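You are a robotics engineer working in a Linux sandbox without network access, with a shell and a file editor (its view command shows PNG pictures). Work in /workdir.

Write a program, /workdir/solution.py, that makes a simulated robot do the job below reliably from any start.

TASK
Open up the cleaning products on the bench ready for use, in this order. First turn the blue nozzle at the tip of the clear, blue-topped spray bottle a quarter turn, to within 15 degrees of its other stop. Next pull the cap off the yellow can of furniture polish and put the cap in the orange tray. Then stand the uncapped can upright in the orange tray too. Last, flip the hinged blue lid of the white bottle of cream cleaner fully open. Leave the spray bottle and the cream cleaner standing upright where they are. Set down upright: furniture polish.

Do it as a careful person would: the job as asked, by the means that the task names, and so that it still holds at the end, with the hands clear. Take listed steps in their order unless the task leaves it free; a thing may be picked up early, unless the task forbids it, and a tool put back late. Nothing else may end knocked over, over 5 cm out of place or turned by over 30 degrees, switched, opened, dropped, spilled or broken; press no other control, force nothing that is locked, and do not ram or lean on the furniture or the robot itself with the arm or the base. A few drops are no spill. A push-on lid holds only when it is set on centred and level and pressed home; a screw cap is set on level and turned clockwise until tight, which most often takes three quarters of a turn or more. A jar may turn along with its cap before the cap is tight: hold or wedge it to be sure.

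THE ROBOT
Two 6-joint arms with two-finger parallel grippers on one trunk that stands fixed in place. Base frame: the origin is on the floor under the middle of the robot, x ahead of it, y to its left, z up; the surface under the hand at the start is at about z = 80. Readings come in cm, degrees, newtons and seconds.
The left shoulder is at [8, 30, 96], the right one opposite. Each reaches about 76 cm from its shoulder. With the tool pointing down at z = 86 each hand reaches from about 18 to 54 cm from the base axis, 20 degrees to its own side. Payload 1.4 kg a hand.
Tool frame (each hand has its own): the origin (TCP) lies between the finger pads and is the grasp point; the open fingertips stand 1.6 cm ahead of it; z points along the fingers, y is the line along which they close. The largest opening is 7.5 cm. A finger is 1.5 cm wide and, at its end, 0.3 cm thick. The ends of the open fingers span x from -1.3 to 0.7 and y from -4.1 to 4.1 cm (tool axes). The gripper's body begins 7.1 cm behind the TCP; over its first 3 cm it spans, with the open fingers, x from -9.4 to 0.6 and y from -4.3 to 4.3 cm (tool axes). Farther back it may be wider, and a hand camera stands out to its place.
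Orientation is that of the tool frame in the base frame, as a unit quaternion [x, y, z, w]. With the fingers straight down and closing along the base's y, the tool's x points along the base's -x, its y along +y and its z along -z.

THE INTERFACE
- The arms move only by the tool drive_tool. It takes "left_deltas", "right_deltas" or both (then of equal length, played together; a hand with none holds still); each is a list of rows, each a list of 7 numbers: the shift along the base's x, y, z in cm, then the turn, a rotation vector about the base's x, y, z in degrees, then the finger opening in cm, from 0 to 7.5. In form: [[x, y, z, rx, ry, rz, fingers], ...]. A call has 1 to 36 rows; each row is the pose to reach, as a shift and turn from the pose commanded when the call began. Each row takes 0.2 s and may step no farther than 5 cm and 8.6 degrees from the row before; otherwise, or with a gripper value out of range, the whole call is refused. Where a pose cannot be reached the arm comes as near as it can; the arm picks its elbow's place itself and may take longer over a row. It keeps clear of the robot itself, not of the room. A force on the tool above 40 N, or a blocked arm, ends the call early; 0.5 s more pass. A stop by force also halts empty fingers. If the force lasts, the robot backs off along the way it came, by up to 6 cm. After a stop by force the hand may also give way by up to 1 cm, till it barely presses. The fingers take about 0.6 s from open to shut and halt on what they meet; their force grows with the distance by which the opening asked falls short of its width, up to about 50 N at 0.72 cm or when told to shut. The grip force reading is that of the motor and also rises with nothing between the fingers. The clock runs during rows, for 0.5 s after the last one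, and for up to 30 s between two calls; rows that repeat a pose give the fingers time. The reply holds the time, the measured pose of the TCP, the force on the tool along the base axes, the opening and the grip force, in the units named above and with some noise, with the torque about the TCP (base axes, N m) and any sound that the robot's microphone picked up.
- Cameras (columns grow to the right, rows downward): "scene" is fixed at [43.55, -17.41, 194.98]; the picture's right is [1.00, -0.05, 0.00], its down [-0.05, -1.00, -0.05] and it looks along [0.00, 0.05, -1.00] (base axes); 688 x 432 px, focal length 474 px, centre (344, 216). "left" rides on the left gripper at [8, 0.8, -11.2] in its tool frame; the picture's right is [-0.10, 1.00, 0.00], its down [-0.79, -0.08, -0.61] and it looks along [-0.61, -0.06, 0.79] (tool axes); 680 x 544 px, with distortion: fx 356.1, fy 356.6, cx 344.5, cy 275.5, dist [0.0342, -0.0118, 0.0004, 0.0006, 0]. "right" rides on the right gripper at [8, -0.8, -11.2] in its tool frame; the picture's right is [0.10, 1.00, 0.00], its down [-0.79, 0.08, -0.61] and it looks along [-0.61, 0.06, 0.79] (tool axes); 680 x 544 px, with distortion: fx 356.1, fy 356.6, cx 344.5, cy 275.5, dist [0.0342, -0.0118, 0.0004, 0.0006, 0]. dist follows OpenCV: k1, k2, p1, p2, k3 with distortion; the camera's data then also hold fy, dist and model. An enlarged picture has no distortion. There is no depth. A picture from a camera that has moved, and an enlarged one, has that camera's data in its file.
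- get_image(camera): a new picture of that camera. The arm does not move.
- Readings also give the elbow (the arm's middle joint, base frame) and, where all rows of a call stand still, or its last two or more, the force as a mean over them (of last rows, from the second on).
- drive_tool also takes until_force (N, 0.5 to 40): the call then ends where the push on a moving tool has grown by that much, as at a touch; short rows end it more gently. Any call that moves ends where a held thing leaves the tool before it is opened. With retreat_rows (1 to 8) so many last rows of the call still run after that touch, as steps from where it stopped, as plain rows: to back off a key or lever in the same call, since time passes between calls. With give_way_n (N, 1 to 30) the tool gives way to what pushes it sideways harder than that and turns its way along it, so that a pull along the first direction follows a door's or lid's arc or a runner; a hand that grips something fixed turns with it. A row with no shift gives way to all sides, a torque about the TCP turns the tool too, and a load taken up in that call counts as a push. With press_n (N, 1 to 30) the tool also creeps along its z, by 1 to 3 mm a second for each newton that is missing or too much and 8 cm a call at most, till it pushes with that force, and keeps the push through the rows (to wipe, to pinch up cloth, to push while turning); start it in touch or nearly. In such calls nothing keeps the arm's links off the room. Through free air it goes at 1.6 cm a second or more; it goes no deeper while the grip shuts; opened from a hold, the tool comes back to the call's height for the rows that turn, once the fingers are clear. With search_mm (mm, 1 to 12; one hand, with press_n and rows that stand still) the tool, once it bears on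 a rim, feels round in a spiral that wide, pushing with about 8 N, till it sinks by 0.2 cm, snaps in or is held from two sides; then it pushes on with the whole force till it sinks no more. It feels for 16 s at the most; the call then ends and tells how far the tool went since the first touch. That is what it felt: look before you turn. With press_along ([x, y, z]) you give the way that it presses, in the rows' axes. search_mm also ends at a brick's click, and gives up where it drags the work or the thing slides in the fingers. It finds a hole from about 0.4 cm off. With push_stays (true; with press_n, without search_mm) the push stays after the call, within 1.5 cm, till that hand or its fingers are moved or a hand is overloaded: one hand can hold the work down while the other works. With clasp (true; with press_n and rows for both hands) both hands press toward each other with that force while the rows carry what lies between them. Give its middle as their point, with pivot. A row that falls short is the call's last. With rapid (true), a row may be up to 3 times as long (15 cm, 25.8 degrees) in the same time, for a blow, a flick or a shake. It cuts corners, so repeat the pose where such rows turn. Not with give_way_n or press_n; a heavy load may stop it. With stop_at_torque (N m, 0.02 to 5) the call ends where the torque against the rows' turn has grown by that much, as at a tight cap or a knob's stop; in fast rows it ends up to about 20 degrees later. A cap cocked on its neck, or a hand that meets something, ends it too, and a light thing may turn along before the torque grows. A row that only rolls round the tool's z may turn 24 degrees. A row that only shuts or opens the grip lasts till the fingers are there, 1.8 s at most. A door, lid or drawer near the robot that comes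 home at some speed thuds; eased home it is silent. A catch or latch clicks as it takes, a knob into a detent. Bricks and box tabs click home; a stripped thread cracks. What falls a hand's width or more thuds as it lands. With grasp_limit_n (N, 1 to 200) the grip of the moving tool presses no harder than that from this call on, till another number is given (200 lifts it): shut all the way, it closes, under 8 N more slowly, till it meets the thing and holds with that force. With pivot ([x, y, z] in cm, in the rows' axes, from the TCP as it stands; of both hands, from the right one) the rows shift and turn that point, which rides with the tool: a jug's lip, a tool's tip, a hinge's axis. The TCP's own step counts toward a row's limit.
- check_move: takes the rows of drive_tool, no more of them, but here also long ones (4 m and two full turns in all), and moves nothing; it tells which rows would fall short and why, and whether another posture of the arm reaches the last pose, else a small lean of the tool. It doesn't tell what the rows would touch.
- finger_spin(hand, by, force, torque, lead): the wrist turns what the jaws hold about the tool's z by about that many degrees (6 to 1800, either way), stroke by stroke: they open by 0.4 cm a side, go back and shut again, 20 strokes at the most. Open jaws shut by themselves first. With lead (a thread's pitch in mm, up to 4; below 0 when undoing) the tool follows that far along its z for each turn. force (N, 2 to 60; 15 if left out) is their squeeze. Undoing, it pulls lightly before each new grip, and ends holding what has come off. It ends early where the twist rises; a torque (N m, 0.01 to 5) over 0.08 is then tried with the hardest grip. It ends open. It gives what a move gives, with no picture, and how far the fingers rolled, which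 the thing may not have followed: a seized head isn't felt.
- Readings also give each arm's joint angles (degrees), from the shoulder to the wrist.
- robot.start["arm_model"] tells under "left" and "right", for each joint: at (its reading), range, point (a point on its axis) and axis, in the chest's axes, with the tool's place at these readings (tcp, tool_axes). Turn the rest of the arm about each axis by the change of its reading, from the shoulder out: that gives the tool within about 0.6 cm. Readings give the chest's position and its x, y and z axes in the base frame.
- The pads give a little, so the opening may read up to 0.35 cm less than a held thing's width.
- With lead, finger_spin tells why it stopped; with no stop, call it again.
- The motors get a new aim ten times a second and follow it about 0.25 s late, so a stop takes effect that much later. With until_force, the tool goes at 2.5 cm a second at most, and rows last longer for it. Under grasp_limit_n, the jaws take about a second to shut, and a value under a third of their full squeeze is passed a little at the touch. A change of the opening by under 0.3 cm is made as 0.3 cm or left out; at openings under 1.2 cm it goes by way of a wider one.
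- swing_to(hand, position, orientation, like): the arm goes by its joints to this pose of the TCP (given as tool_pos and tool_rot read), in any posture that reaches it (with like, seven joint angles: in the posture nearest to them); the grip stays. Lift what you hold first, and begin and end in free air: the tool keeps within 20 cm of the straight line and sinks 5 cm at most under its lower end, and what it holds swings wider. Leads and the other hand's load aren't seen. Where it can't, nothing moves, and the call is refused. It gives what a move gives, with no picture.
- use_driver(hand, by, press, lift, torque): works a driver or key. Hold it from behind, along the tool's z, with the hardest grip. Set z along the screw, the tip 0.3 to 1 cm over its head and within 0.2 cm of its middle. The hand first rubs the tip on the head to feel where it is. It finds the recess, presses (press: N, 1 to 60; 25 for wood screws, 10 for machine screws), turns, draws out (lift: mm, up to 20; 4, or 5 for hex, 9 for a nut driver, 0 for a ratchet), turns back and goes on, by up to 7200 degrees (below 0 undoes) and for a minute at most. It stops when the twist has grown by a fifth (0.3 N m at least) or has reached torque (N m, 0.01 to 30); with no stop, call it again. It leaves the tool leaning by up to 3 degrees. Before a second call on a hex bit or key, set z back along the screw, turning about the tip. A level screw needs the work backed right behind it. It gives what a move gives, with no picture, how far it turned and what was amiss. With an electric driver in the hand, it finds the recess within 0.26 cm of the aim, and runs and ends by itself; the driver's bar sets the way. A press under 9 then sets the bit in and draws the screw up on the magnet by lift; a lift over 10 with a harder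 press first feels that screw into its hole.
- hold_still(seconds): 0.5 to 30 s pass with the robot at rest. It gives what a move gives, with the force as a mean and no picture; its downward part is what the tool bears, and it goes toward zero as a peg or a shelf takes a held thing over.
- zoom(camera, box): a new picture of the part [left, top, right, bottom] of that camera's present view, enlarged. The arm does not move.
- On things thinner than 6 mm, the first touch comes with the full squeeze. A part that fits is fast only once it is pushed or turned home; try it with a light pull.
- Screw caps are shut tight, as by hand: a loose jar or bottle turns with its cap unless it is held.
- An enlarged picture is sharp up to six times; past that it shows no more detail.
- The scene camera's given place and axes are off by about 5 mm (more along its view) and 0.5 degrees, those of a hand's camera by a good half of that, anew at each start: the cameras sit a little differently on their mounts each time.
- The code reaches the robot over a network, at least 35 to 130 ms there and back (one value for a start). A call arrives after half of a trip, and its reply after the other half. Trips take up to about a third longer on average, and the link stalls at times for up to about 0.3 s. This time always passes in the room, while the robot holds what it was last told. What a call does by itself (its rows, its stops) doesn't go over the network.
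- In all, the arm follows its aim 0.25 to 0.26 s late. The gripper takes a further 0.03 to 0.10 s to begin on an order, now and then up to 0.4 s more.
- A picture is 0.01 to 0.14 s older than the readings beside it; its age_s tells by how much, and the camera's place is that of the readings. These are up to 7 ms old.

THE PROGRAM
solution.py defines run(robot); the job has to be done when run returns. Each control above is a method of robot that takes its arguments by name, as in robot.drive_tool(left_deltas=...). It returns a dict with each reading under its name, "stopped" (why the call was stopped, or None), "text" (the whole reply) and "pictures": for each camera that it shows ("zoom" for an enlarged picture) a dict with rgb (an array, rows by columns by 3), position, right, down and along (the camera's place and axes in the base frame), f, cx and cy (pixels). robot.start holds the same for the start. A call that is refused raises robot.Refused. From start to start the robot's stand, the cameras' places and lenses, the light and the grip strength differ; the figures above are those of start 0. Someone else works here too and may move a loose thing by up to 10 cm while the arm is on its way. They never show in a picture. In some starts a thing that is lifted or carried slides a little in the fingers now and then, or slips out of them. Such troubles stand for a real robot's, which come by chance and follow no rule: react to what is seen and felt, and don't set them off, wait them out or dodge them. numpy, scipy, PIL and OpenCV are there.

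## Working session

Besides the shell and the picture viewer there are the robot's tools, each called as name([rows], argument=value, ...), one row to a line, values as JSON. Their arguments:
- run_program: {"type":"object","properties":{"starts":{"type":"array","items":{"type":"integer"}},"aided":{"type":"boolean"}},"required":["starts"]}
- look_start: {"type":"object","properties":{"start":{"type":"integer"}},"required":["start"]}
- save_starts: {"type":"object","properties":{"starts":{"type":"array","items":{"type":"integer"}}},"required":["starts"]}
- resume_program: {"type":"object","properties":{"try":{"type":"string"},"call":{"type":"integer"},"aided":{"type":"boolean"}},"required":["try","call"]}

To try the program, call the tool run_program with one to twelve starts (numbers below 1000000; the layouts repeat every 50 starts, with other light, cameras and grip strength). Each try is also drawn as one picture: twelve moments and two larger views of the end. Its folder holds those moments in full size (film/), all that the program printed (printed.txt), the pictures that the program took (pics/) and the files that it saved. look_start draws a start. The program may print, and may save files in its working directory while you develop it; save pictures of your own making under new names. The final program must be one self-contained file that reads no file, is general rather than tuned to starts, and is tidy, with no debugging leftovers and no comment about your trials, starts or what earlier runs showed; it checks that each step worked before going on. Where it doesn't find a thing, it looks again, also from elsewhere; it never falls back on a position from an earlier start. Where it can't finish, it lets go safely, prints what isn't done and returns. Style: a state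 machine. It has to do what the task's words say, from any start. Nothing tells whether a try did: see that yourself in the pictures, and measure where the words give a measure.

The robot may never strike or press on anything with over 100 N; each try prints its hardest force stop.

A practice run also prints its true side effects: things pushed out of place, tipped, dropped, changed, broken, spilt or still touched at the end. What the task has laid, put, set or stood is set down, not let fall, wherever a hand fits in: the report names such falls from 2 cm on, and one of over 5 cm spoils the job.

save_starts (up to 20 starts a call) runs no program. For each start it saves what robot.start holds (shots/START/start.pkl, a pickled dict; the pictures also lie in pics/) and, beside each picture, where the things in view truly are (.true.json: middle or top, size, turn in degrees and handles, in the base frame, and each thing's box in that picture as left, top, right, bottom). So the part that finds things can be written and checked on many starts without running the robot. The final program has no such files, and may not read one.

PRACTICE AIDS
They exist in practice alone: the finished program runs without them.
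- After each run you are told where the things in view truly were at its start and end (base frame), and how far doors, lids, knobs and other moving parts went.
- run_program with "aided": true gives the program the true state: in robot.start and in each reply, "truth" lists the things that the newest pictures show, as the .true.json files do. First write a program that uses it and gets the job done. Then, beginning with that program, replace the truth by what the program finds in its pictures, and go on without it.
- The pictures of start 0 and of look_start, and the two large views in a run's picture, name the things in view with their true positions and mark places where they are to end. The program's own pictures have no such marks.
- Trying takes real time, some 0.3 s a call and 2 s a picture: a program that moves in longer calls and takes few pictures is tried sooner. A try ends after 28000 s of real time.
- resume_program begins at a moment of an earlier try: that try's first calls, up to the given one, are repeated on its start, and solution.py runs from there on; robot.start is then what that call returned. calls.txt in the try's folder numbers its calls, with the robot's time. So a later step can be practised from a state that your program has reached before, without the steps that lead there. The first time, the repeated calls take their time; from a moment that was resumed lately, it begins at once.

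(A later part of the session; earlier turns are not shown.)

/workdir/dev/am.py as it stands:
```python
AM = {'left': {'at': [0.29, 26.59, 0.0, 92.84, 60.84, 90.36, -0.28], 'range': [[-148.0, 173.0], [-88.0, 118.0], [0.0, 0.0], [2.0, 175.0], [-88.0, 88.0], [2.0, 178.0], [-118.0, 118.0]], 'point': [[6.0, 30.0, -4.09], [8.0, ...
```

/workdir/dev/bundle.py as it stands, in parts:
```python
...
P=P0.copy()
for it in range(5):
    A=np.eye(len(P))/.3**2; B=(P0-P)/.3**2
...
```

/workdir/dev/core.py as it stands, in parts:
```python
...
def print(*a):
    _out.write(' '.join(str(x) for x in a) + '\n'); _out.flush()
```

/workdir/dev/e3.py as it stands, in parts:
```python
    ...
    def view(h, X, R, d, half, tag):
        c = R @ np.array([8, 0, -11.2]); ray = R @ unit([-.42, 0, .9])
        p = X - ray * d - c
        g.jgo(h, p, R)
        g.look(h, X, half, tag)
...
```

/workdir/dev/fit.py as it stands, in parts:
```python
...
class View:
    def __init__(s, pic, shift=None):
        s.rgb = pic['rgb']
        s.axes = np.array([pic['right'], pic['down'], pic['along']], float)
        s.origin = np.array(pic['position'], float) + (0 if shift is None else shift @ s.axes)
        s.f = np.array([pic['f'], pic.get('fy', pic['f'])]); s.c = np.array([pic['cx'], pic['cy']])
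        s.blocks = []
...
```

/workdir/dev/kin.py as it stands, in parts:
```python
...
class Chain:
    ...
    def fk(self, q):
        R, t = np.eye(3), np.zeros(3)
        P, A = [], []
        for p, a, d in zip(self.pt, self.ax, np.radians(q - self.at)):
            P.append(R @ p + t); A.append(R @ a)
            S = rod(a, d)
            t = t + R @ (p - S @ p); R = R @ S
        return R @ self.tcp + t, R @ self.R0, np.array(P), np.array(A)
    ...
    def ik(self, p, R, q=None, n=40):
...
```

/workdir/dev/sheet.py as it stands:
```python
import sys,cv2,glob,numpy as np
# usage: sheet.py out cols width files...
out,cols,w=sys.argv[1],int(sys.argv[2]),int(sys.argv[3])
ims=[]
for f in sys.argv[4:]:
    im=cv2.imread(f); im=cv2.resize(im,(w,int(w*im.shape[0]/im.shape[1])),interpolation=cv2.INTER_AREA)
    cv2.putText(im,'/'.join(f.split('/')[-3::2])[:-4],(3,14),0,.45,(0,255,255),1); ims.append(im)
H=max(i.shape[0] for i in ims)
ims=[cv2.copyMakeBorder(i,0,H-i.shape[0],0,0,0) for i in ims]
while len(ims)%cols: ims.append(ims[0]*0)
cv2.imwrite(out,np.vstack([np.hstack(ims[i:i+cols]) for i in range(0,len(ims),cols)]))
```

```bash
cd /workdir/dev; sed -i 's/^P0 = .*/P0 = np.array([-1.14, -1.24, -0.16, -2.68, 2.11, -4.84, 4.19, -6.22, 3.94, -6.63, 1.58, -5.49, -0.75, -3.88, -2.26, -3.19, -2.3, -2.0, 0.54, 0.53, 1.7, -4.72, -6.58, 0.75, 0.64, 0.93, 0.40, 1.09, -3.89])/; s/range(5):/range(8):/' bundle.py; python3 bundle.py | tail -36; cd ..; python3 dev/sheet.py pics/s.png 3 520 pics/b{00,02,03,04,06,09,27,29,31}.png
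```

```text
5 [-1.14, -1.24, -0.18, -2.67, 1.98, -4.75, 4.0, -6.12, 3.77, -6.53, 1.46, -5.4, -0.81, -3.8, -2.33, -3.11, -2.37, -2.0, 0.52, 0.53, 1.7, -4.65, -6.48, 0.75, 0.63, 0.91, 0.47, 1.01, -3.83] 0.8613997021469353
6 [-1.14, -1.24, -0.18, -2.67, 1.98, -4.75, 4.0, -6.12, 3.77, -6.53, 1.47, -5.41, -0.81, -3.8, -2.33, -3.11, -2.37, -2.0, 0.52, 0.53, 1.7, -4.65, -6.48, 0.75, 0.63, 0.91, 0.47, 1.01, -3.82] 0.8610938789834356
7 [-1.14, -1.24, -0.18, -2.67, 1.98, -4.75, 4.0, -6.12, 3.77, -6.53, 1.47, -5.41, -0.81, -3.8, -2.33, -3.11, -2.37, -2.0, 0.52, 0.53, 1.7, -4.65, -6.48, 0.75, 0.63, 0.91, 0.47, 1.01, -3.82] 0.8614624973378826
1 scene q 0.48 ok 0.99 [ 0.86 -0.41  0.18] [-0.7 -0.6  0.2] depth 93.1
1 left q 0.80 ok 0.99 [-0.27 -0.49  2.04] [-1.  -4.5 -1.4] depth 31.0
1 left q 0.71 ok 0.94 [-0.28 -0.36  1.85] [-1.6 -4.6 -1.5] depth 31.0
1 right q 0.79 ok 0.94 [-0.16  0.37  1.39] [ 0.6 -3.3 -0.3] depth 23.4
1 right q 0.56 ok 0.85 [-0.57  0.46  1.85] [-0.1 -2.2  0.7] depth 24.0
1 right q 0.56 ok 0.75 [-0.49  0.14  1.74] [-0.1 -2.5  0.6] depth 20.8
1 right q 0.52 ok 0.68 [-0.48  0.06  1.61] [-0.1 -2.4  0.7] depth 18.5
1 right q 0.58 ok 0.79 [-0.68 -0.01  1.6 ] [-0.4 -2.   0.6] depth 18.3
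1 right q 0.41 ok 0.87 [-0.08  0.24  1.56] [ 0.1 -2.5  0.8] depth 18.6
1 right q 0.39 ok 0.95 [0.13 0.37 1.26] [ 0.2 -2.4  1.1] depth 18.9
1 right q 0.41 ok 0.95 [0.07 0.75 1.48] [ 0.2 -2.4  1.3] depth 21.9
4 scene q 0.41 ok 0.98 [ 0.34  1.97 -0.59] [ 0.3 -0.3 -0.6] depth 87.7
4 left q 0.82 ok 0.97 [ 0.32 -0.4   0.27] [-1.2  1.2  1.2] depth 30.6
4 left q 0.39 ok 0.95 [ 0.26 -0.18  0.28] [-1.5  1.   1.2] depth 30.6
4 right q 0.77 ok 0.91 [ 0.76 -0.22 -0.55] [-1.2  0.4 -1.7] depth 23.0
4 right q 0.60 ok 0.88 [ 0.97  0.06 -0.52] [-1.5  1.1 -0.3] depth 23.5
4 right q 0.53 ok 0.69 [ 1.01 -0.07 -0.49] [-1.4  1.  -0.2] depth 20.3
4 right q 0.52 ok 0.53 [ 0.92 -0.12 -0.38] [-0.4 -1.1 -6.4] depth 17.8
4 right q 0.56 ok 0.69 [ 1.   -0.01 -0.38] [-1.4  0.8 -0.1] depth 17.7
4 right q 0.44 ok 0.85 [ 0.91 -0.18 -0.39] [-1.1  0.5 -0.1] depth 17.9
4 right q 0.44 ok 0.92 [ 0.87 -0.22 -0.48] [-1.3  0.8 -0.1] depth 18.2
4 right q 0.46 ok 0.95 [ 0.76 -0.08 -0.5 ] [-1.3  0.6  0. ] depth 21.3
9 scene q 0.45 ok 0.92 [ 0.65 -0.66 -0.3 ] [ 0.1 -0.   0.2] depth 92.3
9 left q 0.77 ok 1.00 [ 0.85 -0.57 -1.55] [ 2.3 -1.5 -1.3] depth 30.1
9 left q 0.16 ok 0.97 [ 0.65 -0.02 -1.53] [ 2.7 -0.8  0.1] depth 30.1
9 right q 0.74 ok 0.93 [-0.71  0.06  3.  ] [ 8.2 -3.1 -3.7] depth 21.9
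9 right q 0.53 ok 0.84 [-1.56 -0.64  2.65] [ 8.4 -1.   0.1] depth 22.8
9 right q 0.48 ok 0.69 [-1.39 -0.87  2.51] [ 8.1 -1.4 -0.3] depth 19.6
9 right q 0.44 ok 0.65 [-1.43 -0.91  2.38] [ 8.2 -2.1  0. ] depth 17.2
9 right q 0.47 ok 0.59 [-0.96 -0.91  2.34] [ 6.8  6.7 -7.4] depth 17.1
9 right q 0.38 ok 0.91 [-0.91 -0.29  2.39] [ 7.6 -2.1 -1.6] depth 17.5
9 right q 0.37 ok 0.95 [-0.56  0.13  2.18] [ 7.4 -2.1 -1.8] depth 17.8
9 right q 0.41 ok 0.95 [-0.59  0.51  2.48] [ 7.3 -1.9 -1.9] depth 20.7
```

View /workdir/pics/s.png

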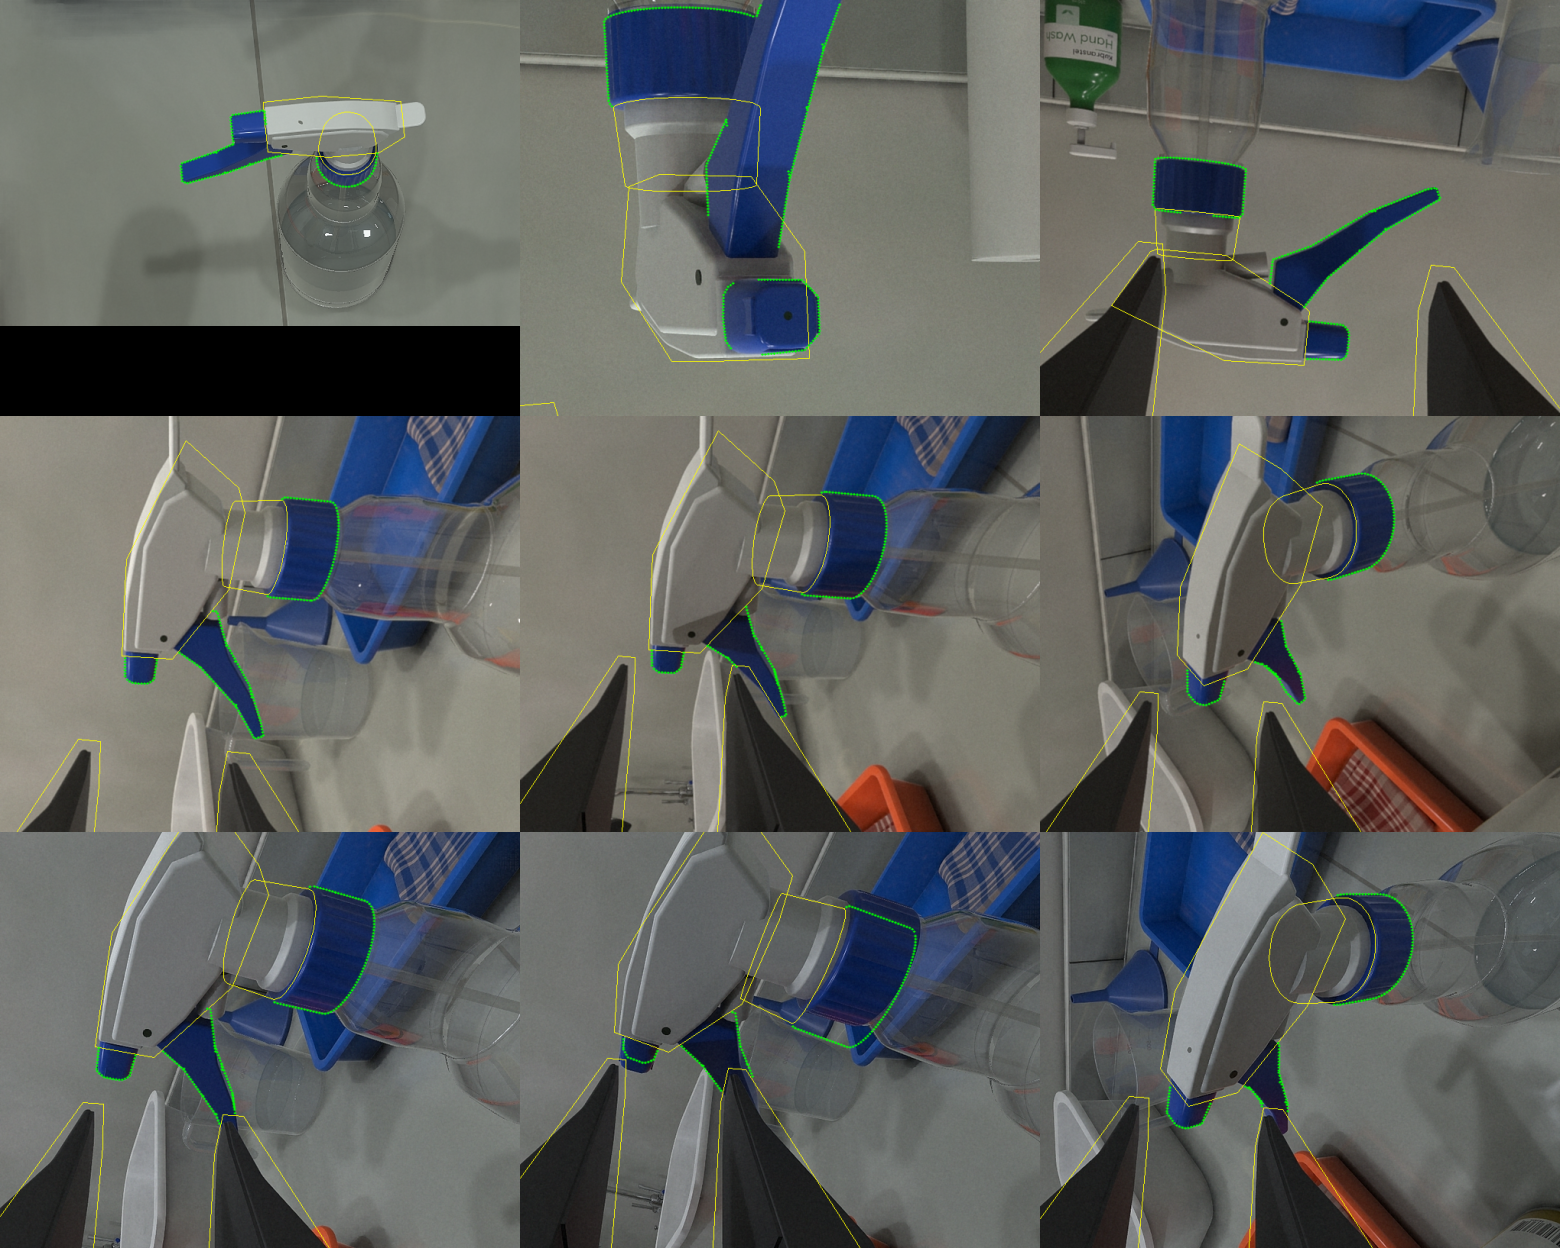

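```bash
cd /workdir/dev; cat > fric.py <<'E'
exec(open('/workdir/dev/kin.py').read())
import pickle,sys
np.set_printoptions(linewidth=200,suppress=True)
for s in sys.argv[1:]:
    M,am=pickle.load(open(f'/workdir/runs/{s}/moves.pkl','rb'))
    C={h:Chain(am[h],np.array([0,0,96.])) for h in am}
    last={}
    print(s)
    for h,ch,p0,R0,(m,S),q,F in M:
        if h!='right': continue
        qc,e=C[h].ik(*ch[-1],q); qm,_=C[h].ik(m,S,q)
        print('dq',(q-last.get(h,q)).round(1),'lag',(qm-qc).round(2),'q',q.round(0),'dk',np.abs(qm-q).max().round(2)); last[h]=q
E
python3 fric.py 014_start1 014_start9
```

```text
014_start1
dq [0. 0. 0. 0. 0. 0.] lag [-0.03  0.44 -0.92  0.16  0.12 -0.28] q [ -9. -23. 114.  64.  86.  -8.] dk 0.1
dq [-17.  -21.   17.1 -35.7   2.3   7.5] lag [ 0.1   0.07 -0.31  0.61 -0.43 -0.44] q [-26. -44. 131.  28.  89.  -1.] dk 0.25
dq [ 29.5  16.8 -14.6  -2.   -8.4  -3.6] lag [-0.82 -0.66  1.12 -0.16 -0.06  0.02] q [  4. -27. 116.  26.  80.  -4.] dk 0.09
dq [ 21.4  43.1 -24.4 -17.7  27.9  13.1] lag [-0.2  -0.59  1.04 -0.16  0.   -0.15] q [ 25.  16.  92.   9. 108.   9.] dk 0.07
dq [ -0.5 -44.1  44.5 -16.2  -8.5 -51.6] lag [ 0.35  0.51 -0.46  0.67  0.82  0.45] q [ 24. -28. 136.  -7. 100. -43.] dk 0.13
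dq [  5.   38.5  -7.7 -41.4   5.2 -47. ] lag [-0.26 -0.07  0.1   0.11  0.26 -0.07] q [ 29.  10. 129. -49. 105. -90.] dk 0.1
dq [ 0.2  0.  -0.2  0.1 -0.1  0. ] lag [-0.29 -0.27  0.09  0.36  0.15  0.01] q [ 30.  10. 128. -49. 105. -90.] dk 0.06
dq [0.2 0.  0.  0.  0.  0. ] lag [-0.19 -0.31  0.09  0.39  0.17  0.07] q [ 30.  10. 128. -49. 105. -90.] dk 0.12
dq [-1.5  6.9 -9.4  1.8 -1.6  0. ] lag [ 0.08 -0.64  0.33 -0.35 -0.03 -0.06] q [ 28.  17. 119. -47. 103. -90.] dk 0.17
dq [0.  0.8 0.1 0.  0.  0. ] lag [ 0.16 -0.47  0.42  0.03  0.11 -0.09] q [ 28.  18. 119. -47. 103. -90.] dk 0.22
dq [ 0.   0.  -0.2  0.   0.1  0. ] lag [ 0.2  -0.33  0.47 -0.    0.15 -0.12] q [ 28.  18. 119. -47. 103. -90.] dk 0.28
dq [-0.8  4.5 -7.3  1.8 -0.7  0. ] lag [ 0.27 -0.8   0.82 -0.91  0.38 -0.14] q [ 28.  22. 112. -45. 103. -90.] dk 0.14
dq [-0.1  0.9 -0.7  0.7  0.   0. ] lag [ 0.35 -0.59  0.49 -0.34  0.58 -0.07] q [ 27.  23. 111. -44. 103. -90.] dk 0.08
dq [-0.1  0.   0.   0.  -0.1  0. ] lag [ 0.28 -0.58  0.46 -0.32  0.59 -0.07] q [ 27.  23. 111. -44. 102. -90.] dk 0.1
dq [ -0.2   4.9   2.2 -15.7  -0.7  -3.5] lag [ 0.01 -0.49 -0.43  0.19 -0.09  0.23] q [ 27.  28. 113. -60. 102. -94.] dk 0.14
dq [ 0.1  0.6  0.2 -0.3  0.1 -0.3] lag [ 0.06 -0.51 -0.48  0.33 -0.05  0.08] q [ 27.  29. 113. -60. 102. -94.] dk 0.05
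dq [-0.1  0.1  0.  -0.1 -0.1  0. ] lag [ 0.07 -0.44 -0.49  0.21 -0.1   0.04] q [ 27.  29. 113. -60. 102. -94.] dk 0.11
dq [ -0.5  -9.  -18.1  53.8  -1.5  11.7] lag [ 0.08  0.89  0.42 -0.4  -0.03 -0.15] q [ 27.  20.  95.  -7. 100. -82.] dk 0.08
dq [ 0.  -0.6 -0.6  0.8  0.   0. ] lag [ 0.16  0.86  0.36 -0.25  0.08 -0.27] q [ 27.  19.  95.  -6. 100. -82.] dk 0.14
dq [ 0.1 -0.1 -0.2  0.2  0.2  0.2] lag [ 0.23  0.85  0.24  0.    0.23 -0.16] q [ 27.  19.  94.  -6. 100. -82.] dk 0.06
dq [ -1.2   4.9 -21.6  29.   -3.7   4.6] lag [ 0.21 -0.89  1.05 -0.8   0.18 -0.39] q [ 26.  24.  73.  23.  97. -77.] dk 0.08
dq [-0.2  0.6 -0.9  0.6  0.   0.2] lag [ 0.11 -0.91  0.74 -0.45  0.09 -0.46] q [ 25.  25.  72.  24.  97. -77.] dk 0.17
dq [0.  0.  0.  0.  0.  0.1] lag [ 0.14 -1.1   0.76 -0.43  0.11 -0.58] q [ 25.  25.  72.  24.  97. -77.] dk 0.13
dq [ 0.3 -6.7  5.5  1.8  0.1  0.3] lag [-0.32  0.7  -0.35 -0.15 -0.36 -0.23] q [ 26.  18.  78.  26.  97. -77.] dk 0.09
dq [ 0.1 -0.2  0.   0.   0.   0. ] lag [-0.4   0.91 -0.43 -0.35 -0.48 -0.43] q [ 26.  18.  78.  26.  97. -77.] dk 0.07
dq [ 0.1 -0.5  0.3  0.1  0.   0. ] lag [-0.49  0.71 -0.22 -0.51 -0.81 -0.55] q [ 26.  17.  78.  26.  97. -77.] dk 0.12
014_start9
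dq [0. 0. 0. 0. 0. 0.] lag [ 0.19  0.37  0.59 -0.47  0.24  0.01] q [ -9. -23. 115.  64.  86.  -8.] dk 0.09
dq [-17.2 -20.5  15.3 -35.1   1.9   7.4] lag [ 0.25  0.31 -0.59  0.61 -0.66 -0.28] q [-26. -44. 131.  28.  88.  -1.] dk 0.17
dq [ 30.3  16.7 -14.8  -1.8  -7.3  -3.3] lag [ 0.18 -0.49  0.66 -0.02  0.79  0.37] q [  4. -27. 116.  27.  81.  -4.] dk 0.11
dq [ 40.4  37.9 -19.9 -12.   44.2  23.3] lag [-0.37 -0.74  0.29  0.62 -0.46 -0.45] q [ 45.  11.  96.  15. 125.  19.] dk 0.05
dq [-20.4 -39.1  40.5 -22.4 -26.1 -62.3] lag [ 0.26  0.38 -0.25  0.26  0.18  0.36] q [ 24. -28. 136.  -8.  99. -43.] dk 0.06
dq [ 28.9  36.3  -5.1 -41.5  29.4 -46.5] lag [-0.11 -0.71  0.74  0.29  0.12  0.52] q [ 53.   8. 131. -49. 129. -90.] dk 0.21
dq [ 0.1  0.7 -0.9  0.   0.  -0.2] lag [-0.1  -0.42  0.4   0.22  0.13  0.46] q [ 53.   9. 130. -49. 129. -90.] dk 0.09
dq [-3.7  5.7 -6.9  0.5 -3.7 -0.2] lag [ 0.15 -0.47  0.8  -1.1   0.33 -0.06] q [ 50.  14. 124. -49. 125. -90.] dk 0.06
dq [ 0.   0.7 -0.5  0.   0.   0. ] lag [ 0.15 -0.2   0.83 -1.48  0.41  0.  ] q [ 50.  15. 123. -49. 125. -90.] dk 0.08
dq [ 0.   0.  -0.1  0.8 -0.5  0. ] lag [ 0.16 -0.09  1.07 -1.43  0.05 -0.02] q [ 50.  15. 123. -48. 124. -90.] dk 0.14
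dq [-2.2  4.  -6.3  1.3 -1.8  0. ] lag [ 0.3  -0.53  0.4  -0.61  0.48 -0.03] q [ 48.  19. 117. -47. 123. -90.] dk 0.11
dq [-0.2  0.8 -0.3  0.4 -0.2  0. ] lag [ 0.4  -0.08  0.37 -0.58  0.61 -0.02] q [ 47.  20. 116. -46. 122. -90.] dk 0.08
dq [-0.1  0.   0.   0.4  0.   0. ] lag [ 0.44  0.18  0.38 -0.44  0.89 -0.06] q [ 47.  20. 116. -46. 122. -90.] dk 0.15
dq [  0.    5.3   2.4 -17.6  -0.6  -6.6] lag [ 0.2  -0.52 -0.27  0.44  0.34  0.21] q [ 47.  25. 119. -64. 122. -97.] dk 0.08
dq [-0.2  0.2  0.2 -0.3 -0.2  0. ] lag [ 0.23 -0.68 -0.36  0.51  0.43  0.33] q [ 47.  26. 119. -64. 122. -97.] dk 0.09
dq [ 0.   0.5  0.  -0.5  0.1  0. ] lag [ 0.32 -0.47 -0.49  0.25  0.59  0.44] q [ 47.  26. 119. -64. 122. -97.] dk 0.11
dq [ -0.6 -10.4 -18.   58.5  -2.4  20.8] lag [ 0.35  1.04  0.82 -0.99  0.51 -0.49] q [ 46.  16. 101.  -6. 119. -76.] dk 0.05
dq [-0.3 -0.9 -0.7  1.1 -0.4  0.2] lag [ 0.33  0.69  1.02 -0.94  0.28 -0.53] q [ 46.  15. 100.  -5. 119. -76.] dk 0.15
dq [ 0.   0.  -0.6  0.5 -0.1  0. ] lag [ 0.33  0.69  0.62 -0.39  0.23 -0.7 ] q [ 46.  15. 100.  -4. 119. -76.] dk 0.12
dq [ -2.1   3.8 -19.2  28.3  -6.3   8.5] lag [ 0.19 -0.8   1.07 -0.86  0.08 -0.45] q [ 44.  18.  80.  24. 112. -67.] dk 0.08
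dq [ 0.   0.4 -1.   0.7  0.   0.4] lag [ 0.34 -0.8   0.76 -0.57  0.25 -0.24] q [ 44.  19.  80.  25. 112. -67.] dk 0.11
dq [-0.1  0.   0.1  0.   0.   0. ] lag [ 0.35 -0.9   0.6  -0.38  0.42 -0.27] q [ 44.  19.  80.  25. 112. -67.] dk 0.19
dq [ 1.7 -5.5  2.8  3.4  1.1  1. ] lag [-0.36  0.61 -0.52 -0.22 -0.51 -0.34] q [ 46.  13.  82.  28. 114. -66.] dk 0.08
dq [ 0.3 -0.4  0.6  0.   0.2  0.2] lag [-0.3   0.74 -0.37 -0.37 -0.59 -0.41] q [ 46.  13.  83.  28. 114. -66.] dk 0.1
dq [ 0.1 -0.2  0.3  0.1  0.4  0. ] lag [-0.26  0.66  0.03 -0.59 -0.46 -0.58] q [ 46.  13.  83.  28. 114. -66.] dk 0.12
```

```bash
cd /workdir/dev; cat >> bundle.py <<'E'
pickle.dump([dict(s=d['s'],h=d['h'],y=d['y'],X=d['X'],r=d['e']['r'],ok=d['ok']) for d in V],open('/workdir/dev/obs.pkl','wb'))
E
sed -i 's/^P0 = .*/P0 = np.array([-1.14, -1.24, -0.18, -2.67, 1.98, -4.75, 4.0, -6.12, 3.77, -6.53, 1.47, -5.41, -0.81, -3.8, -2.33, -3.11, -2.37, -2.0, 0.52, 0.53, 1.7, -4.65, -6.48, 0.75, 0.63, 0.91, 0.47, 1.01, -3.82])/; s/range(8):/range(2):/' bundle.py; python3 bundle.py | head -2
cat > off.py <<'E'
exec(open('/workdir/dev/kin.py').read()); exec(open('/workdir/dev/am.py').read())
import pickle
np.set_printoptions(linewidth=200,suppress=True)
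O=pickle.load(open('/workdir/dev/obs.pkl','rb')); C=Chain(AM['right'],np.array([0,0,96.]))
for s in (1,4,9):
    A=[];B=[]
    for d in O:
        if d['s']!=s or d['h']!='right' or d['ok']<.64: continue
        q=np.array(d['r']['right_joint angles'])[C.k]; x,S,P,Ax=C.fk(q)
        J=np.vstack([np.cross(Ax,d['X']-P).T*np.pi/180,Ax.T])
        A.append(-J); B.append(np.r_[d['y'][:3]-d['X'],d['y'][3:]])
    W=np.tile([1/.15]*3+[1/.6]*3,len(A)); a=np.vstack(A); b=np.hstack(B)
    dq=np.linalg.solve((a.T*W**2)@a+np.eye(6)/9,(a.T*W**2)@b); print(s,dq.round(2)); print((b-a@dq).reshape(-1,6).round(2))
E
python3 off.py
```

```text
0 [-1.14, -1.24, -0.19, -2.66, 1.96, -4.73, 3.98, -6.1, 3.74, -6.51, 1.45, -5.39, -0.81, -3.79, -2.34, -3.1, -2.38, -2.0, 0.52, 0.53, 1.7, -4.64, -6.46, 0.75, 0.63, 0.9, 0.47, 1.0, -3.81] 0.8530426979640969
1 [-1.14, -1.24, -0.2, -2.65, 1.95, -4.73, 3.97, -6.1, 3.73, -6.51, 1.43, -5.38, -0.81, -3.79, -2.34, -3.09, -2.38, -2.0, 0.52, 0.53, 1.69, -4.63, -6.45, 0.75, 0.62, 0.9, 0.47, 0.99, -3.81] 0.8528332199819485
1 [-0.25  1.34 -1.16  2.33  0.4   1.13]
[[-0.07 -0.05 -0.03  0.41 -1.03 -1.34]
 [-0.05  0.26  0.11 -0.25  0.38  0.04]
 [ 0.03 -0.05  0.07 -0.2   0.05 -0.07]
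 [-0.04 -0.12 -0.05 -0.41  0.53  0.12]
 [ 0.08 -0.12  0.08 -0.13 -0.03 -0.16]
 [ 0.03 -0.1  -0.16 -0.03  0.04 -0.01]
 [-0.08  0.22 -0.   -0.08  0.05  0.21]]
4 [ 0.68 -1.79  2.08 -1.18  0.26  0.77]
[[-0.06 -0.03 -0.07 -0.08 -0.31 -1.49]
 [-0.02 -0.01 -0.07 -0.14  0.67  0.11]
 [ 0.02 -0.07  0.01 -0.13  0.55  0.2 ]
 [-0.01  0.01  0.22 -0.07  0.41  0.44]
 [ 0.04 -0.02  0.06  0.05 -0.01  0.17]
 [ 0.12  0.03  0.02 -0.2   0.14  0.01]
 [ 0.02  0.15 -0.04 -0.21  0.03  0.16]]
9 [-0.71  3.95 -3.25  4.2  -0.58 -4.92]
[[-0.09  0.07  0.1   0.48  0.17 -1.73]
 [-0.32  0.17  0.18 -0.34  0.71 -0.01]
 [-0.07 -0.14  0.02 -0.45  0.52 -0.47]
 [ 0.11 -0.19  0.03 -0.27  0.32 -0.1 ]
 [ 0.18 -0.15 -0.22  0.21  0.43  0.52]
 [ 0.04  0.24  0.04 -0.01  0.4   0.48]]
```

```bash
mkdir -p /workdir/src; cd /workdir/src; cat > a_geo.py <<'E'
"""Open a spray bottle's nozzle, a can of polish and a cream cleaner's flip lid.

Things are found in the scene camera and measured again with the camera of the hand that
works on them, by fitting their outlines. Each measurement also calibrates that arm's joints.
Lengths are in cm, angles in degrees and forces in newtons, all in the base frame.
"""
import itertools

import cv2
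import numpy as np
from scipy.optimize import least_squares
from scipy.spatial import ConvexHull
from scipy.spatial.distance import cdist
from scipy.spatial.transform import Rotation

BENCH = 80.0
UP = np.array([0.0, 0.0, 1.0])


class Trouble(Exception):
    """A step did not go as planned."""


# ---------------------------------------------------------------- geometry

def turn(vector):
    """Rotation matrix of a rotation vector."""
    return Rotation.from_rotvec(np.array(vector, float), degrees=True).as_matrix()


def turn_of(matrix):
    """Rotation vector of a rotation matrix."""
    return Rotation.from_matrix(matrix).as_rotvec(degrees=True)


def unit(vector):
    return np.asarray(vector, float) / np.linalg.norm(vector)


def bearing(vector):
    return np.degrees(np.arctan2(vector[1], vector[0]))


def tool(yaw, pitch, roll=0.0):
    """Tool axes for fingers that point toward yaw and pitch below level; at roll 0 the jaws are level."""
    return turn([0, 0, yaw]) @ turn([0, 90 + pitch, 0]) @ turn([0, 0, roll])


def ring(radius, z, count=48):
    angles = np.arange(count) * 2 * np.pi / count
    return np.c_[radius * np.cos(angles), radius * np.sin(angles), np.full(count, z)]


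def lathe(*profile):
    return np.vstack([ring(radius, z) for radius, z in profile])


def block(xs, ys, zs):
    return np.array(list(itertools.product(xs, ys, zs)), float)


def slab(profile, half_width):
    return np.array([[x, y, z] for x, z in profile for y in (-half_width, half_width)], float)


def rounded(half_x, half_y, corner, z):
    """Outline of a level rectangle with round corners."""
    arc = ring(corner, z, 16) @ turn([0, 0, 11.25]).T
    return arc + np.sign(arc) * [half_x - corner, half_y - corner, 0]


def beads(*knots):
    """Overlapping spheres (x, y, z, radius) along a chain of such spheres."""
    knots = np.array(knots, float)
    runs = [np.linspace(a, b, 2 + int(np.linalg.norm((b - a)[:3]) / max(0.6, 0.4 * (a[3] + b[3]))))
            for a, b in zip(knots, knots[1:])]
    return np.vstack(runs or [knots])


def moved(spheres, position, axes):
    return np.c_[spheres[:, :3] @ axes.T + position, spheres[:, 3]]


def gap(first, second):
    """Least distance between two sets of spheres."""
    return (cdist(first[:, :3], second[:, :3]) - first[:, 3:] - second[:, 3]).min()


class Chain:
    """Kinematics of one arm."""
    BENT_ELBOW = 14.0

    def __init__(self, model, chest):
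        self.used = [i for i, axis in enumerate(model['axis']) if np.linalg.norm(axis) > 0.5]
        self.at = np.array(model['at'])[self.used]
        self.low, self.high = np.array(model['range'])[self.used].T
        self.low[2] = self.BENT_ELBOW
        self.points = np.array(model['point'])[self.used] + chest
        self.axes = np.array([unit(model['axis'][i]) for i in self.used])
        self.tcp = np.array(model['tcp']) + chest
        self.tool_axes = Rotation.from_matrix(np.array(model['tool_axes']).T).as_matrix()

    def links(self, joints):
        """Tool position, tool axes, and a point on and the direction of each joint's axis."""
        axes, shift, points, directions = np.eye(3), np.zeros(3), [], []
        for point, axis, step in zip(self.points, self.axes, turn(self.axes * (joints - self.at)[:, None])):
            points.append(axes @ point + shift)
            directions.append(axes @ axis)
            shift = shift + axes @ (point - step @ point)
            axes = axes @ step
        return axes @ self.tcp + shift, axes @ self.tool_axes, np.array(points), np.array(directions)

    def pose(self, joints):
        return self.links(joints)[:2]

    def jacobian(self, joints, point=None):
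        """Shift of a point that rides with the tool, and the tool's turn, per degree of each joint."""
        tcp, _, points, directions = self.links(joints)
        return np.vstack([np.radians(np.cross(directions, (tcp if point is None else point) - points)).T, directions.T])

    def solve(self, position, axes, joints):
        """Joint angles for a pose, from a first guess, and by how much they miss it."""
        weights = np.array([1, 1, 1, 0.35, 0.35, 0.35])
        for _ in range(30):
            now, now_axes = self.pose(joints)
            error = np.r_[position - now, turn_of(axes @ now_axes.T)] * weights
            if np.linalg.norm(error) < 0.005:
                break
            slope = self.jacobian(joints) * weights[:, None]
            step = np.linalg.solve(slope.T @ slope + 1.5e-4 * np.eye(6), slope.T @ error)
            joints = np.clip(joints + step * min(1, 25 / np.abs(step).max()), self.low - 8, self.high + 8)
        return joints, np.linalg.norm(error)

    def margin(self, joints):
        return min((joints - self.low).min(), (self.high - joints).min())

E
cat > b_vis.py <<'E'

# ---------------------------------------------------------------- pictures

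class View:
    """A picture with its camera's place, and the solids known to stand in front of things."""

    def __init__(self, picture):
        self.rgb = picture['rgb']
        self.axes = np.array([picture['right'], picture['down'], picture['along']], float)
        self.origin = np.array(picture['position'], float)
        self.focal = np.array([picture['f'], picture.get('fy', picture['f'])], float)
        self.centre = np.array([picture['cx'], picture['cy']], float)
        self.size = np.array(self.rgb.shape[1::-1], float)
        self.screens = []

    def carry(self, old, new):
        """Move the camera along with a frame that goes from one pose to another."""
        change = new[1] @ old[1].T
        self.origin = new[0] + change @ (self.origin - old[0])
        self.axes = self.axes @ change.T
        return self

    def pixel(self, points):
        local = (np.asarray(points) - self.origin) @ self.axes.T
        return self.centre + self.focal * local[..., :2] / np.maximum(local[..., 2:], 1.0)

    def ray(self, pixels):
        flat = (np.asarray(pixels, float) - self.centre) / self.focal
        return np.concatenate([flat, np.ones(flat.shape[:-1] + (1,))], -1) @ self.axes

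    def depth(self, point):
        return (point - self.origin) @ self.axes[2]

    def scale(self, point):
        return self.focal[0] / self.depth(point)

    def at_height(self, pixels, z):
        rays = self.ray(pixels)
        return self.origin + rays * (z - self.origin[2]) / rays[..., 2:]

    def box(self, points, spare):
        """Zoom box that shows these points, with so many cm to spare around them."""
        pixels = self.pixel(points)
        low, high = pixels.min(0), pixels.max(0)
        half = (high - low) / 2 + spare * self.scale(np.mean(points, 0))
        half = self.size * np.clip((half / self.size).max(), 1 / 12, 1 / 2)
        middle = np.clip((low + high) / 2, half, self.size - half)
        return [int(edge) for edge in (*(middle - half), *(middle + half))]

    def tint(self, colour):
        """How strongly each pixel shows a colour, and where it does so clearly."""
        r, g, b = cv2.GaussianBlur(self.rgb.astype(np.float32), (0, 0), 1.0).transpose(2, 0, 1)
        if colour == 'blue':
            score = b - g
            return score, (score > 0.28 * b + 4) & (b > 1.15 * r)
        if colour == 'yellow':
            score = np.minimum(r, 1.3 * g) - b
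            return score, (score > 0.42 * r + 6) & (g > 0.58 * r) & (g < 1.05 * r)
        score = r - (g + b) / 2
        return score, (score > 0.42 * r + 6) & (g < 0.56 * r)


def patches(mask, least):
    """Pixel coordinates of each connected patch of a mask, largest first."""
    _, labels, stats, _ = cv2.connectedComponentsWithStats(mask.astype(np.uint8))
    order = 1 + np.argsort(-stats[1:, cv2.CC_STAT_AREA])
    return [np.argwhere(labels == k)[:, ::-1] + 0.5 for k in order if stats[k, cv2.CC_STAT_AREA] >= least]


def pierces(solid, eye, points, reach):
    """Which sight lines meet a convex solid before reach times their way to the points."""
    planes = ConvexHull(solid).equations
    slopes = (points - eye) @ planes[:, :3].T
    shares = -(planes[:, :3] @ eye + planes[:, 3]) / np.where(np.abs(slopes) < 1e-9, 1e-9, slopes)
    enter = np.where(slopes < 0, shares, -np.inf).max(1)
    return (enter < np.where(slopes < 0, np.inf, shares).min(1)) & (enter < reach)


def find_edges(score, pixels, normals, span):
    """Offset along each normal to where the colour ends, and that edge's strength."""
    steps = np.arange(-span - 3, span + 4, dtype=np.float32)
    probes = (pixels[:, None] - 0.5 + normals[:, None] * steps[:, None]).astype(np.float32)
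    profile = cv2.remap(score, probes[..., 0], probes[..., 1], cv2.INTER_LINEAR, borderMode=cv2.BORDER_REPLICATE)
    drop, steps = np.maximum(profile[:, :-2] - profile[:, 2:], 0), steps[1:-1]
    near = (drop * np.exp(-0.5 * (steps / span) ** 2))[:, 2:-2].argmax(1)[:, None] + np.arange(5)
    weights = np.take_along_axis(drop, near, 1) ** 2 + 1e-6
    return (weights * steps[near]).sum(1) / weights.sum(1), np.sqrt(weights.max(1))


class Shape:
    """A thing's coloured convex parts and the uncoloured ones that may cover them.

    A state is (x, y, z, lean about x, lean about y, yaw, angle of the moving part).
    """

    def __init__(self, colour, parts, covers=(), hinge=None):
        self.colour, self.parts, self.covers, self.hinge = colour, list(parts), list(covers), hinge

    @staticmethod
    def axes(state):
        return turn([state[3], state[4], 0]) @ turn([0, 0, state[5]])

    def placed(self, state):
        """The parts and covers in the base frame; with a hinge, the first part turns about it."""
        parts, axes = list(self.parts), self.axes(state)
        if self.hinge:
            point, axis = np.array(self.hinge, float)
            parts[0] = (parts[0] - point) @ turn(axis * state[6]).T + point
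        return [p @ axes.T + state[:3] for p in parts], [c @ axes.T + state[:3] for c in self.covers]

    def points(self, state):
        return np.vstack(self.placed(state)[0])

    def contour(self, view, state):
        """Samples of the visible outline: the two vertices each lies between, its share, its normal."""
        parts, covers = self.placed(state)
        samples, base = [], 0
        for k, part in enumerate(parts):
            corners = view.pixel(part)
            a = ConvexHull(corners).vertices
            b = np.roll(a, -1)
            sides = corners[b] - corners[a]
            lengths = np.linalg.norm(sides, axis=1)
            ends = np.r_[0, np.cumsum(lengths)]
            along = np.arange(2, ends[-1], max(4, ends[-1] / 300))
            i = np.searchsorted(ends, along) - 1
            shares = ((along - ends[i]) / lengths[i])[:, None]
            normals = sides[i, ::-1] * [1, -1] / lengths[i, None]
            spots = part[a[i]] + shares * (part[b[i]] - part[a[i]])
            pixels, outward = view.pixel(spots), 0.08 * normals @ view.axes[:2]
            seen = ((pixels > 4) & (pixels < view.size - 4)).all(1)
            for other in parts[:k] + parts[k + 1:]:
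                seen &= ~pierces(other, view.origin, spots + outward, np.inf)
            for other in covers + view.screens:
                seen &= ~pierces(other, view.origin, spots - outward, 1)
            samples.append(np.c_[base + a[i], base + b[i], shares, normals][seen])
            base += len(part)
        samples = np.vstack(samples)
        return samples[:, 0].astype(int), samples[:, 1].astype(int), samples[:, 2:3], samples[:, 3:]

    def search(self, view, mask, guesses, radius):
        """Slide each guess's silhouette over the mask; the matches and their states, best first."""
        shrink = min(1.0, 10 / view.scale(guesses[0][:3]))
        image = cv2.resize(mask.astype(np.float32), None, fx=shrink, fy=shrink, interpolation=cv2.INTER_AREA)
        found = []
        for guess in guesses:
            outlines = [view.pixel(part) * shrink for part in self.placed(guess)[0]]
            low, high = np.floor(np.vstack(outlines).min(0)) - 6, np.ceil(np.vstack(outlines).max(0)) + 6
            inside = np.zeros((high - low).astype(int)[::-1], np.uint8)
            for outline in outlines:
                cv2.fillConvexPoly(inside, cv2.convexHull(((outline - low - 0.5) * 16).astype(np.int32)), 1, shift=4)
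            rim = cv2.dilate(inside, np.ones((9, 9))) - inside
            pattern = (inside / inside.sum() - 0.8 * rim / rim.sum()).astype(np.float32)
            pad = max(pattern.shape)
            match = cv2.matchTemplate(np.pad(image, pad), pattern, cv2.TM_CCORR)
            shifts = (np.indices(match.shape)[::-1].transpose(1, 2, 0) - pad - low) / shrink
            match = match - 0.15 * (shifts ** 2).sum(2) / (radius * view.scale(guess[:3])) ** 2
            best = np.unravel_index(match.argmax(), match.shape)
            place = view.origin + view.ray(view.pixel(guess[:3]) + shifts[best]) * view.depth(guess[:3])
            found.append((match[best], np.r_[place, guess[3:]]))
        return sorted(found, key=lambda item: -item[0])

    def refine(self, view, score, state, prior, spread):
        """Pull the outline onto the picture's edges: the state, the share that fits, its covariance."""
        stiffness = np.diag(1 / np.asarray(spread, float) ** 2)
        for reach in (0.5, 0.35, 0.25, 0.15, 0.1, 0.1):
            a, b, shares, normals = self.contour(view, state)
            if len(a) < 20 or view.depth(state[:3]) < 6:
                return state, 0.0, None

            def pixels(trial):
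                points = self.points(trial)
                return view.pixel(points[a] + shares * (points[b] - points[a]))

            now, span = pixels(state), max(3, int(reach * view.scale(state[:3])))
            offsets, strength = find_edges(score, now, normals, span)
            trust = np.minimum(1, strength / max(4.0, np.median(strength))) ** 2
            slope = np.array([((pixels(state + e) - now) * normals).sum(1) * 100 for e in np.eye(7) * 0.01]).T
            step = np.zeros(7)
            for width in (1, 0.6, 0.4, 0.3, 0.25):
                weights = trust / (1 + ((offsets - slope @ step) / (width * span)) ** 2) ** 2 / 8
                information = slope.T @ (slope * weights[:, None]) + stiffness
                step = np.linalg.solve(information, slope.T @ (weights * offsets) + stiffness @ (prior - state))
            state = state + step
        close = np.abs(offsets - slope @ step) < max(1.2, 0.05 * view.scale(state[:3]))
        return state, np.mean(close & (trust > 0.1)), np.linalg.inv(information)

    def fit(self, view, guesses, radius, spread):
        """The best fit that grows out of these guesses, within about radius of them."""
        score, mask = view.tint(self.colour)
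        starts = self.search(view, mask, guesses, radius)[:3]
        fits = [self.refine(view, score, state, np.r_[state[:2], guesses[0][2:5], state[5:]], spread)
                for _, state in starts]
        return max(fits, key=lambda fit: fit[1])

E
python3 - <<'E'
exec(open('/workdir/src/a_geo.py').read())
print(tool(0,90).round(2)); print(tool(20,30,-90).round(3))
exec(open('/workdir/dev/kin.py').read()); print(tool(20,30,-90).round(3))
E
cd /workdir; ls runs/007_start1/pics | head -40; cat runs/007_start1/out.txt | head -30
```

```text
[[-1.  0.  0.]
 [ 0.  1.  0.]
 [-0.  0. -1.]]
[[ 0.342 -0.47   0.814]
 [-0.94  -0.171  0.296]
 [-0.    -0.866 -0.5  ]]
[[ 0.342 -0.47   0.814]
 [-0.94  -0.171  0.296]
 [-0.    -0.866 -0.5  ]]
000_left.json
000_left.png
000_right.json
000_right.png
000_scene.json
000_scene.png
006_scene.json
006_scene.png
007_zoom.json
007_zoom.png
008_zoom.json
008_zoom.png
009_zoom.json
009_zoom.png
010_zoom.json
010_zoom.png
011_zoom.json
011_zoom.png
013_right.json
013_right.png
014_zoom.json
014_zoom.png
016_right.json
016_right.png
017_zoom.json
017_zoom.png
021_right.json
021_right.png
022_zoom.json
022_zoom.png
027_left.json
027_left.png
028_zoom.json
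028_zoom.pngcat: runs/007_start1/out.txt: No such file or directory
```

```bash
cd /workdir; python3 dev/sheet.py pics/s.png 3 520 runs/007_start1/pics/{006_scene,007_zoom,008_zoom,009_zoom,010_zoom,011_zoom,021_right,027_left,028_zoom}.png
```

```text
(no output)
```

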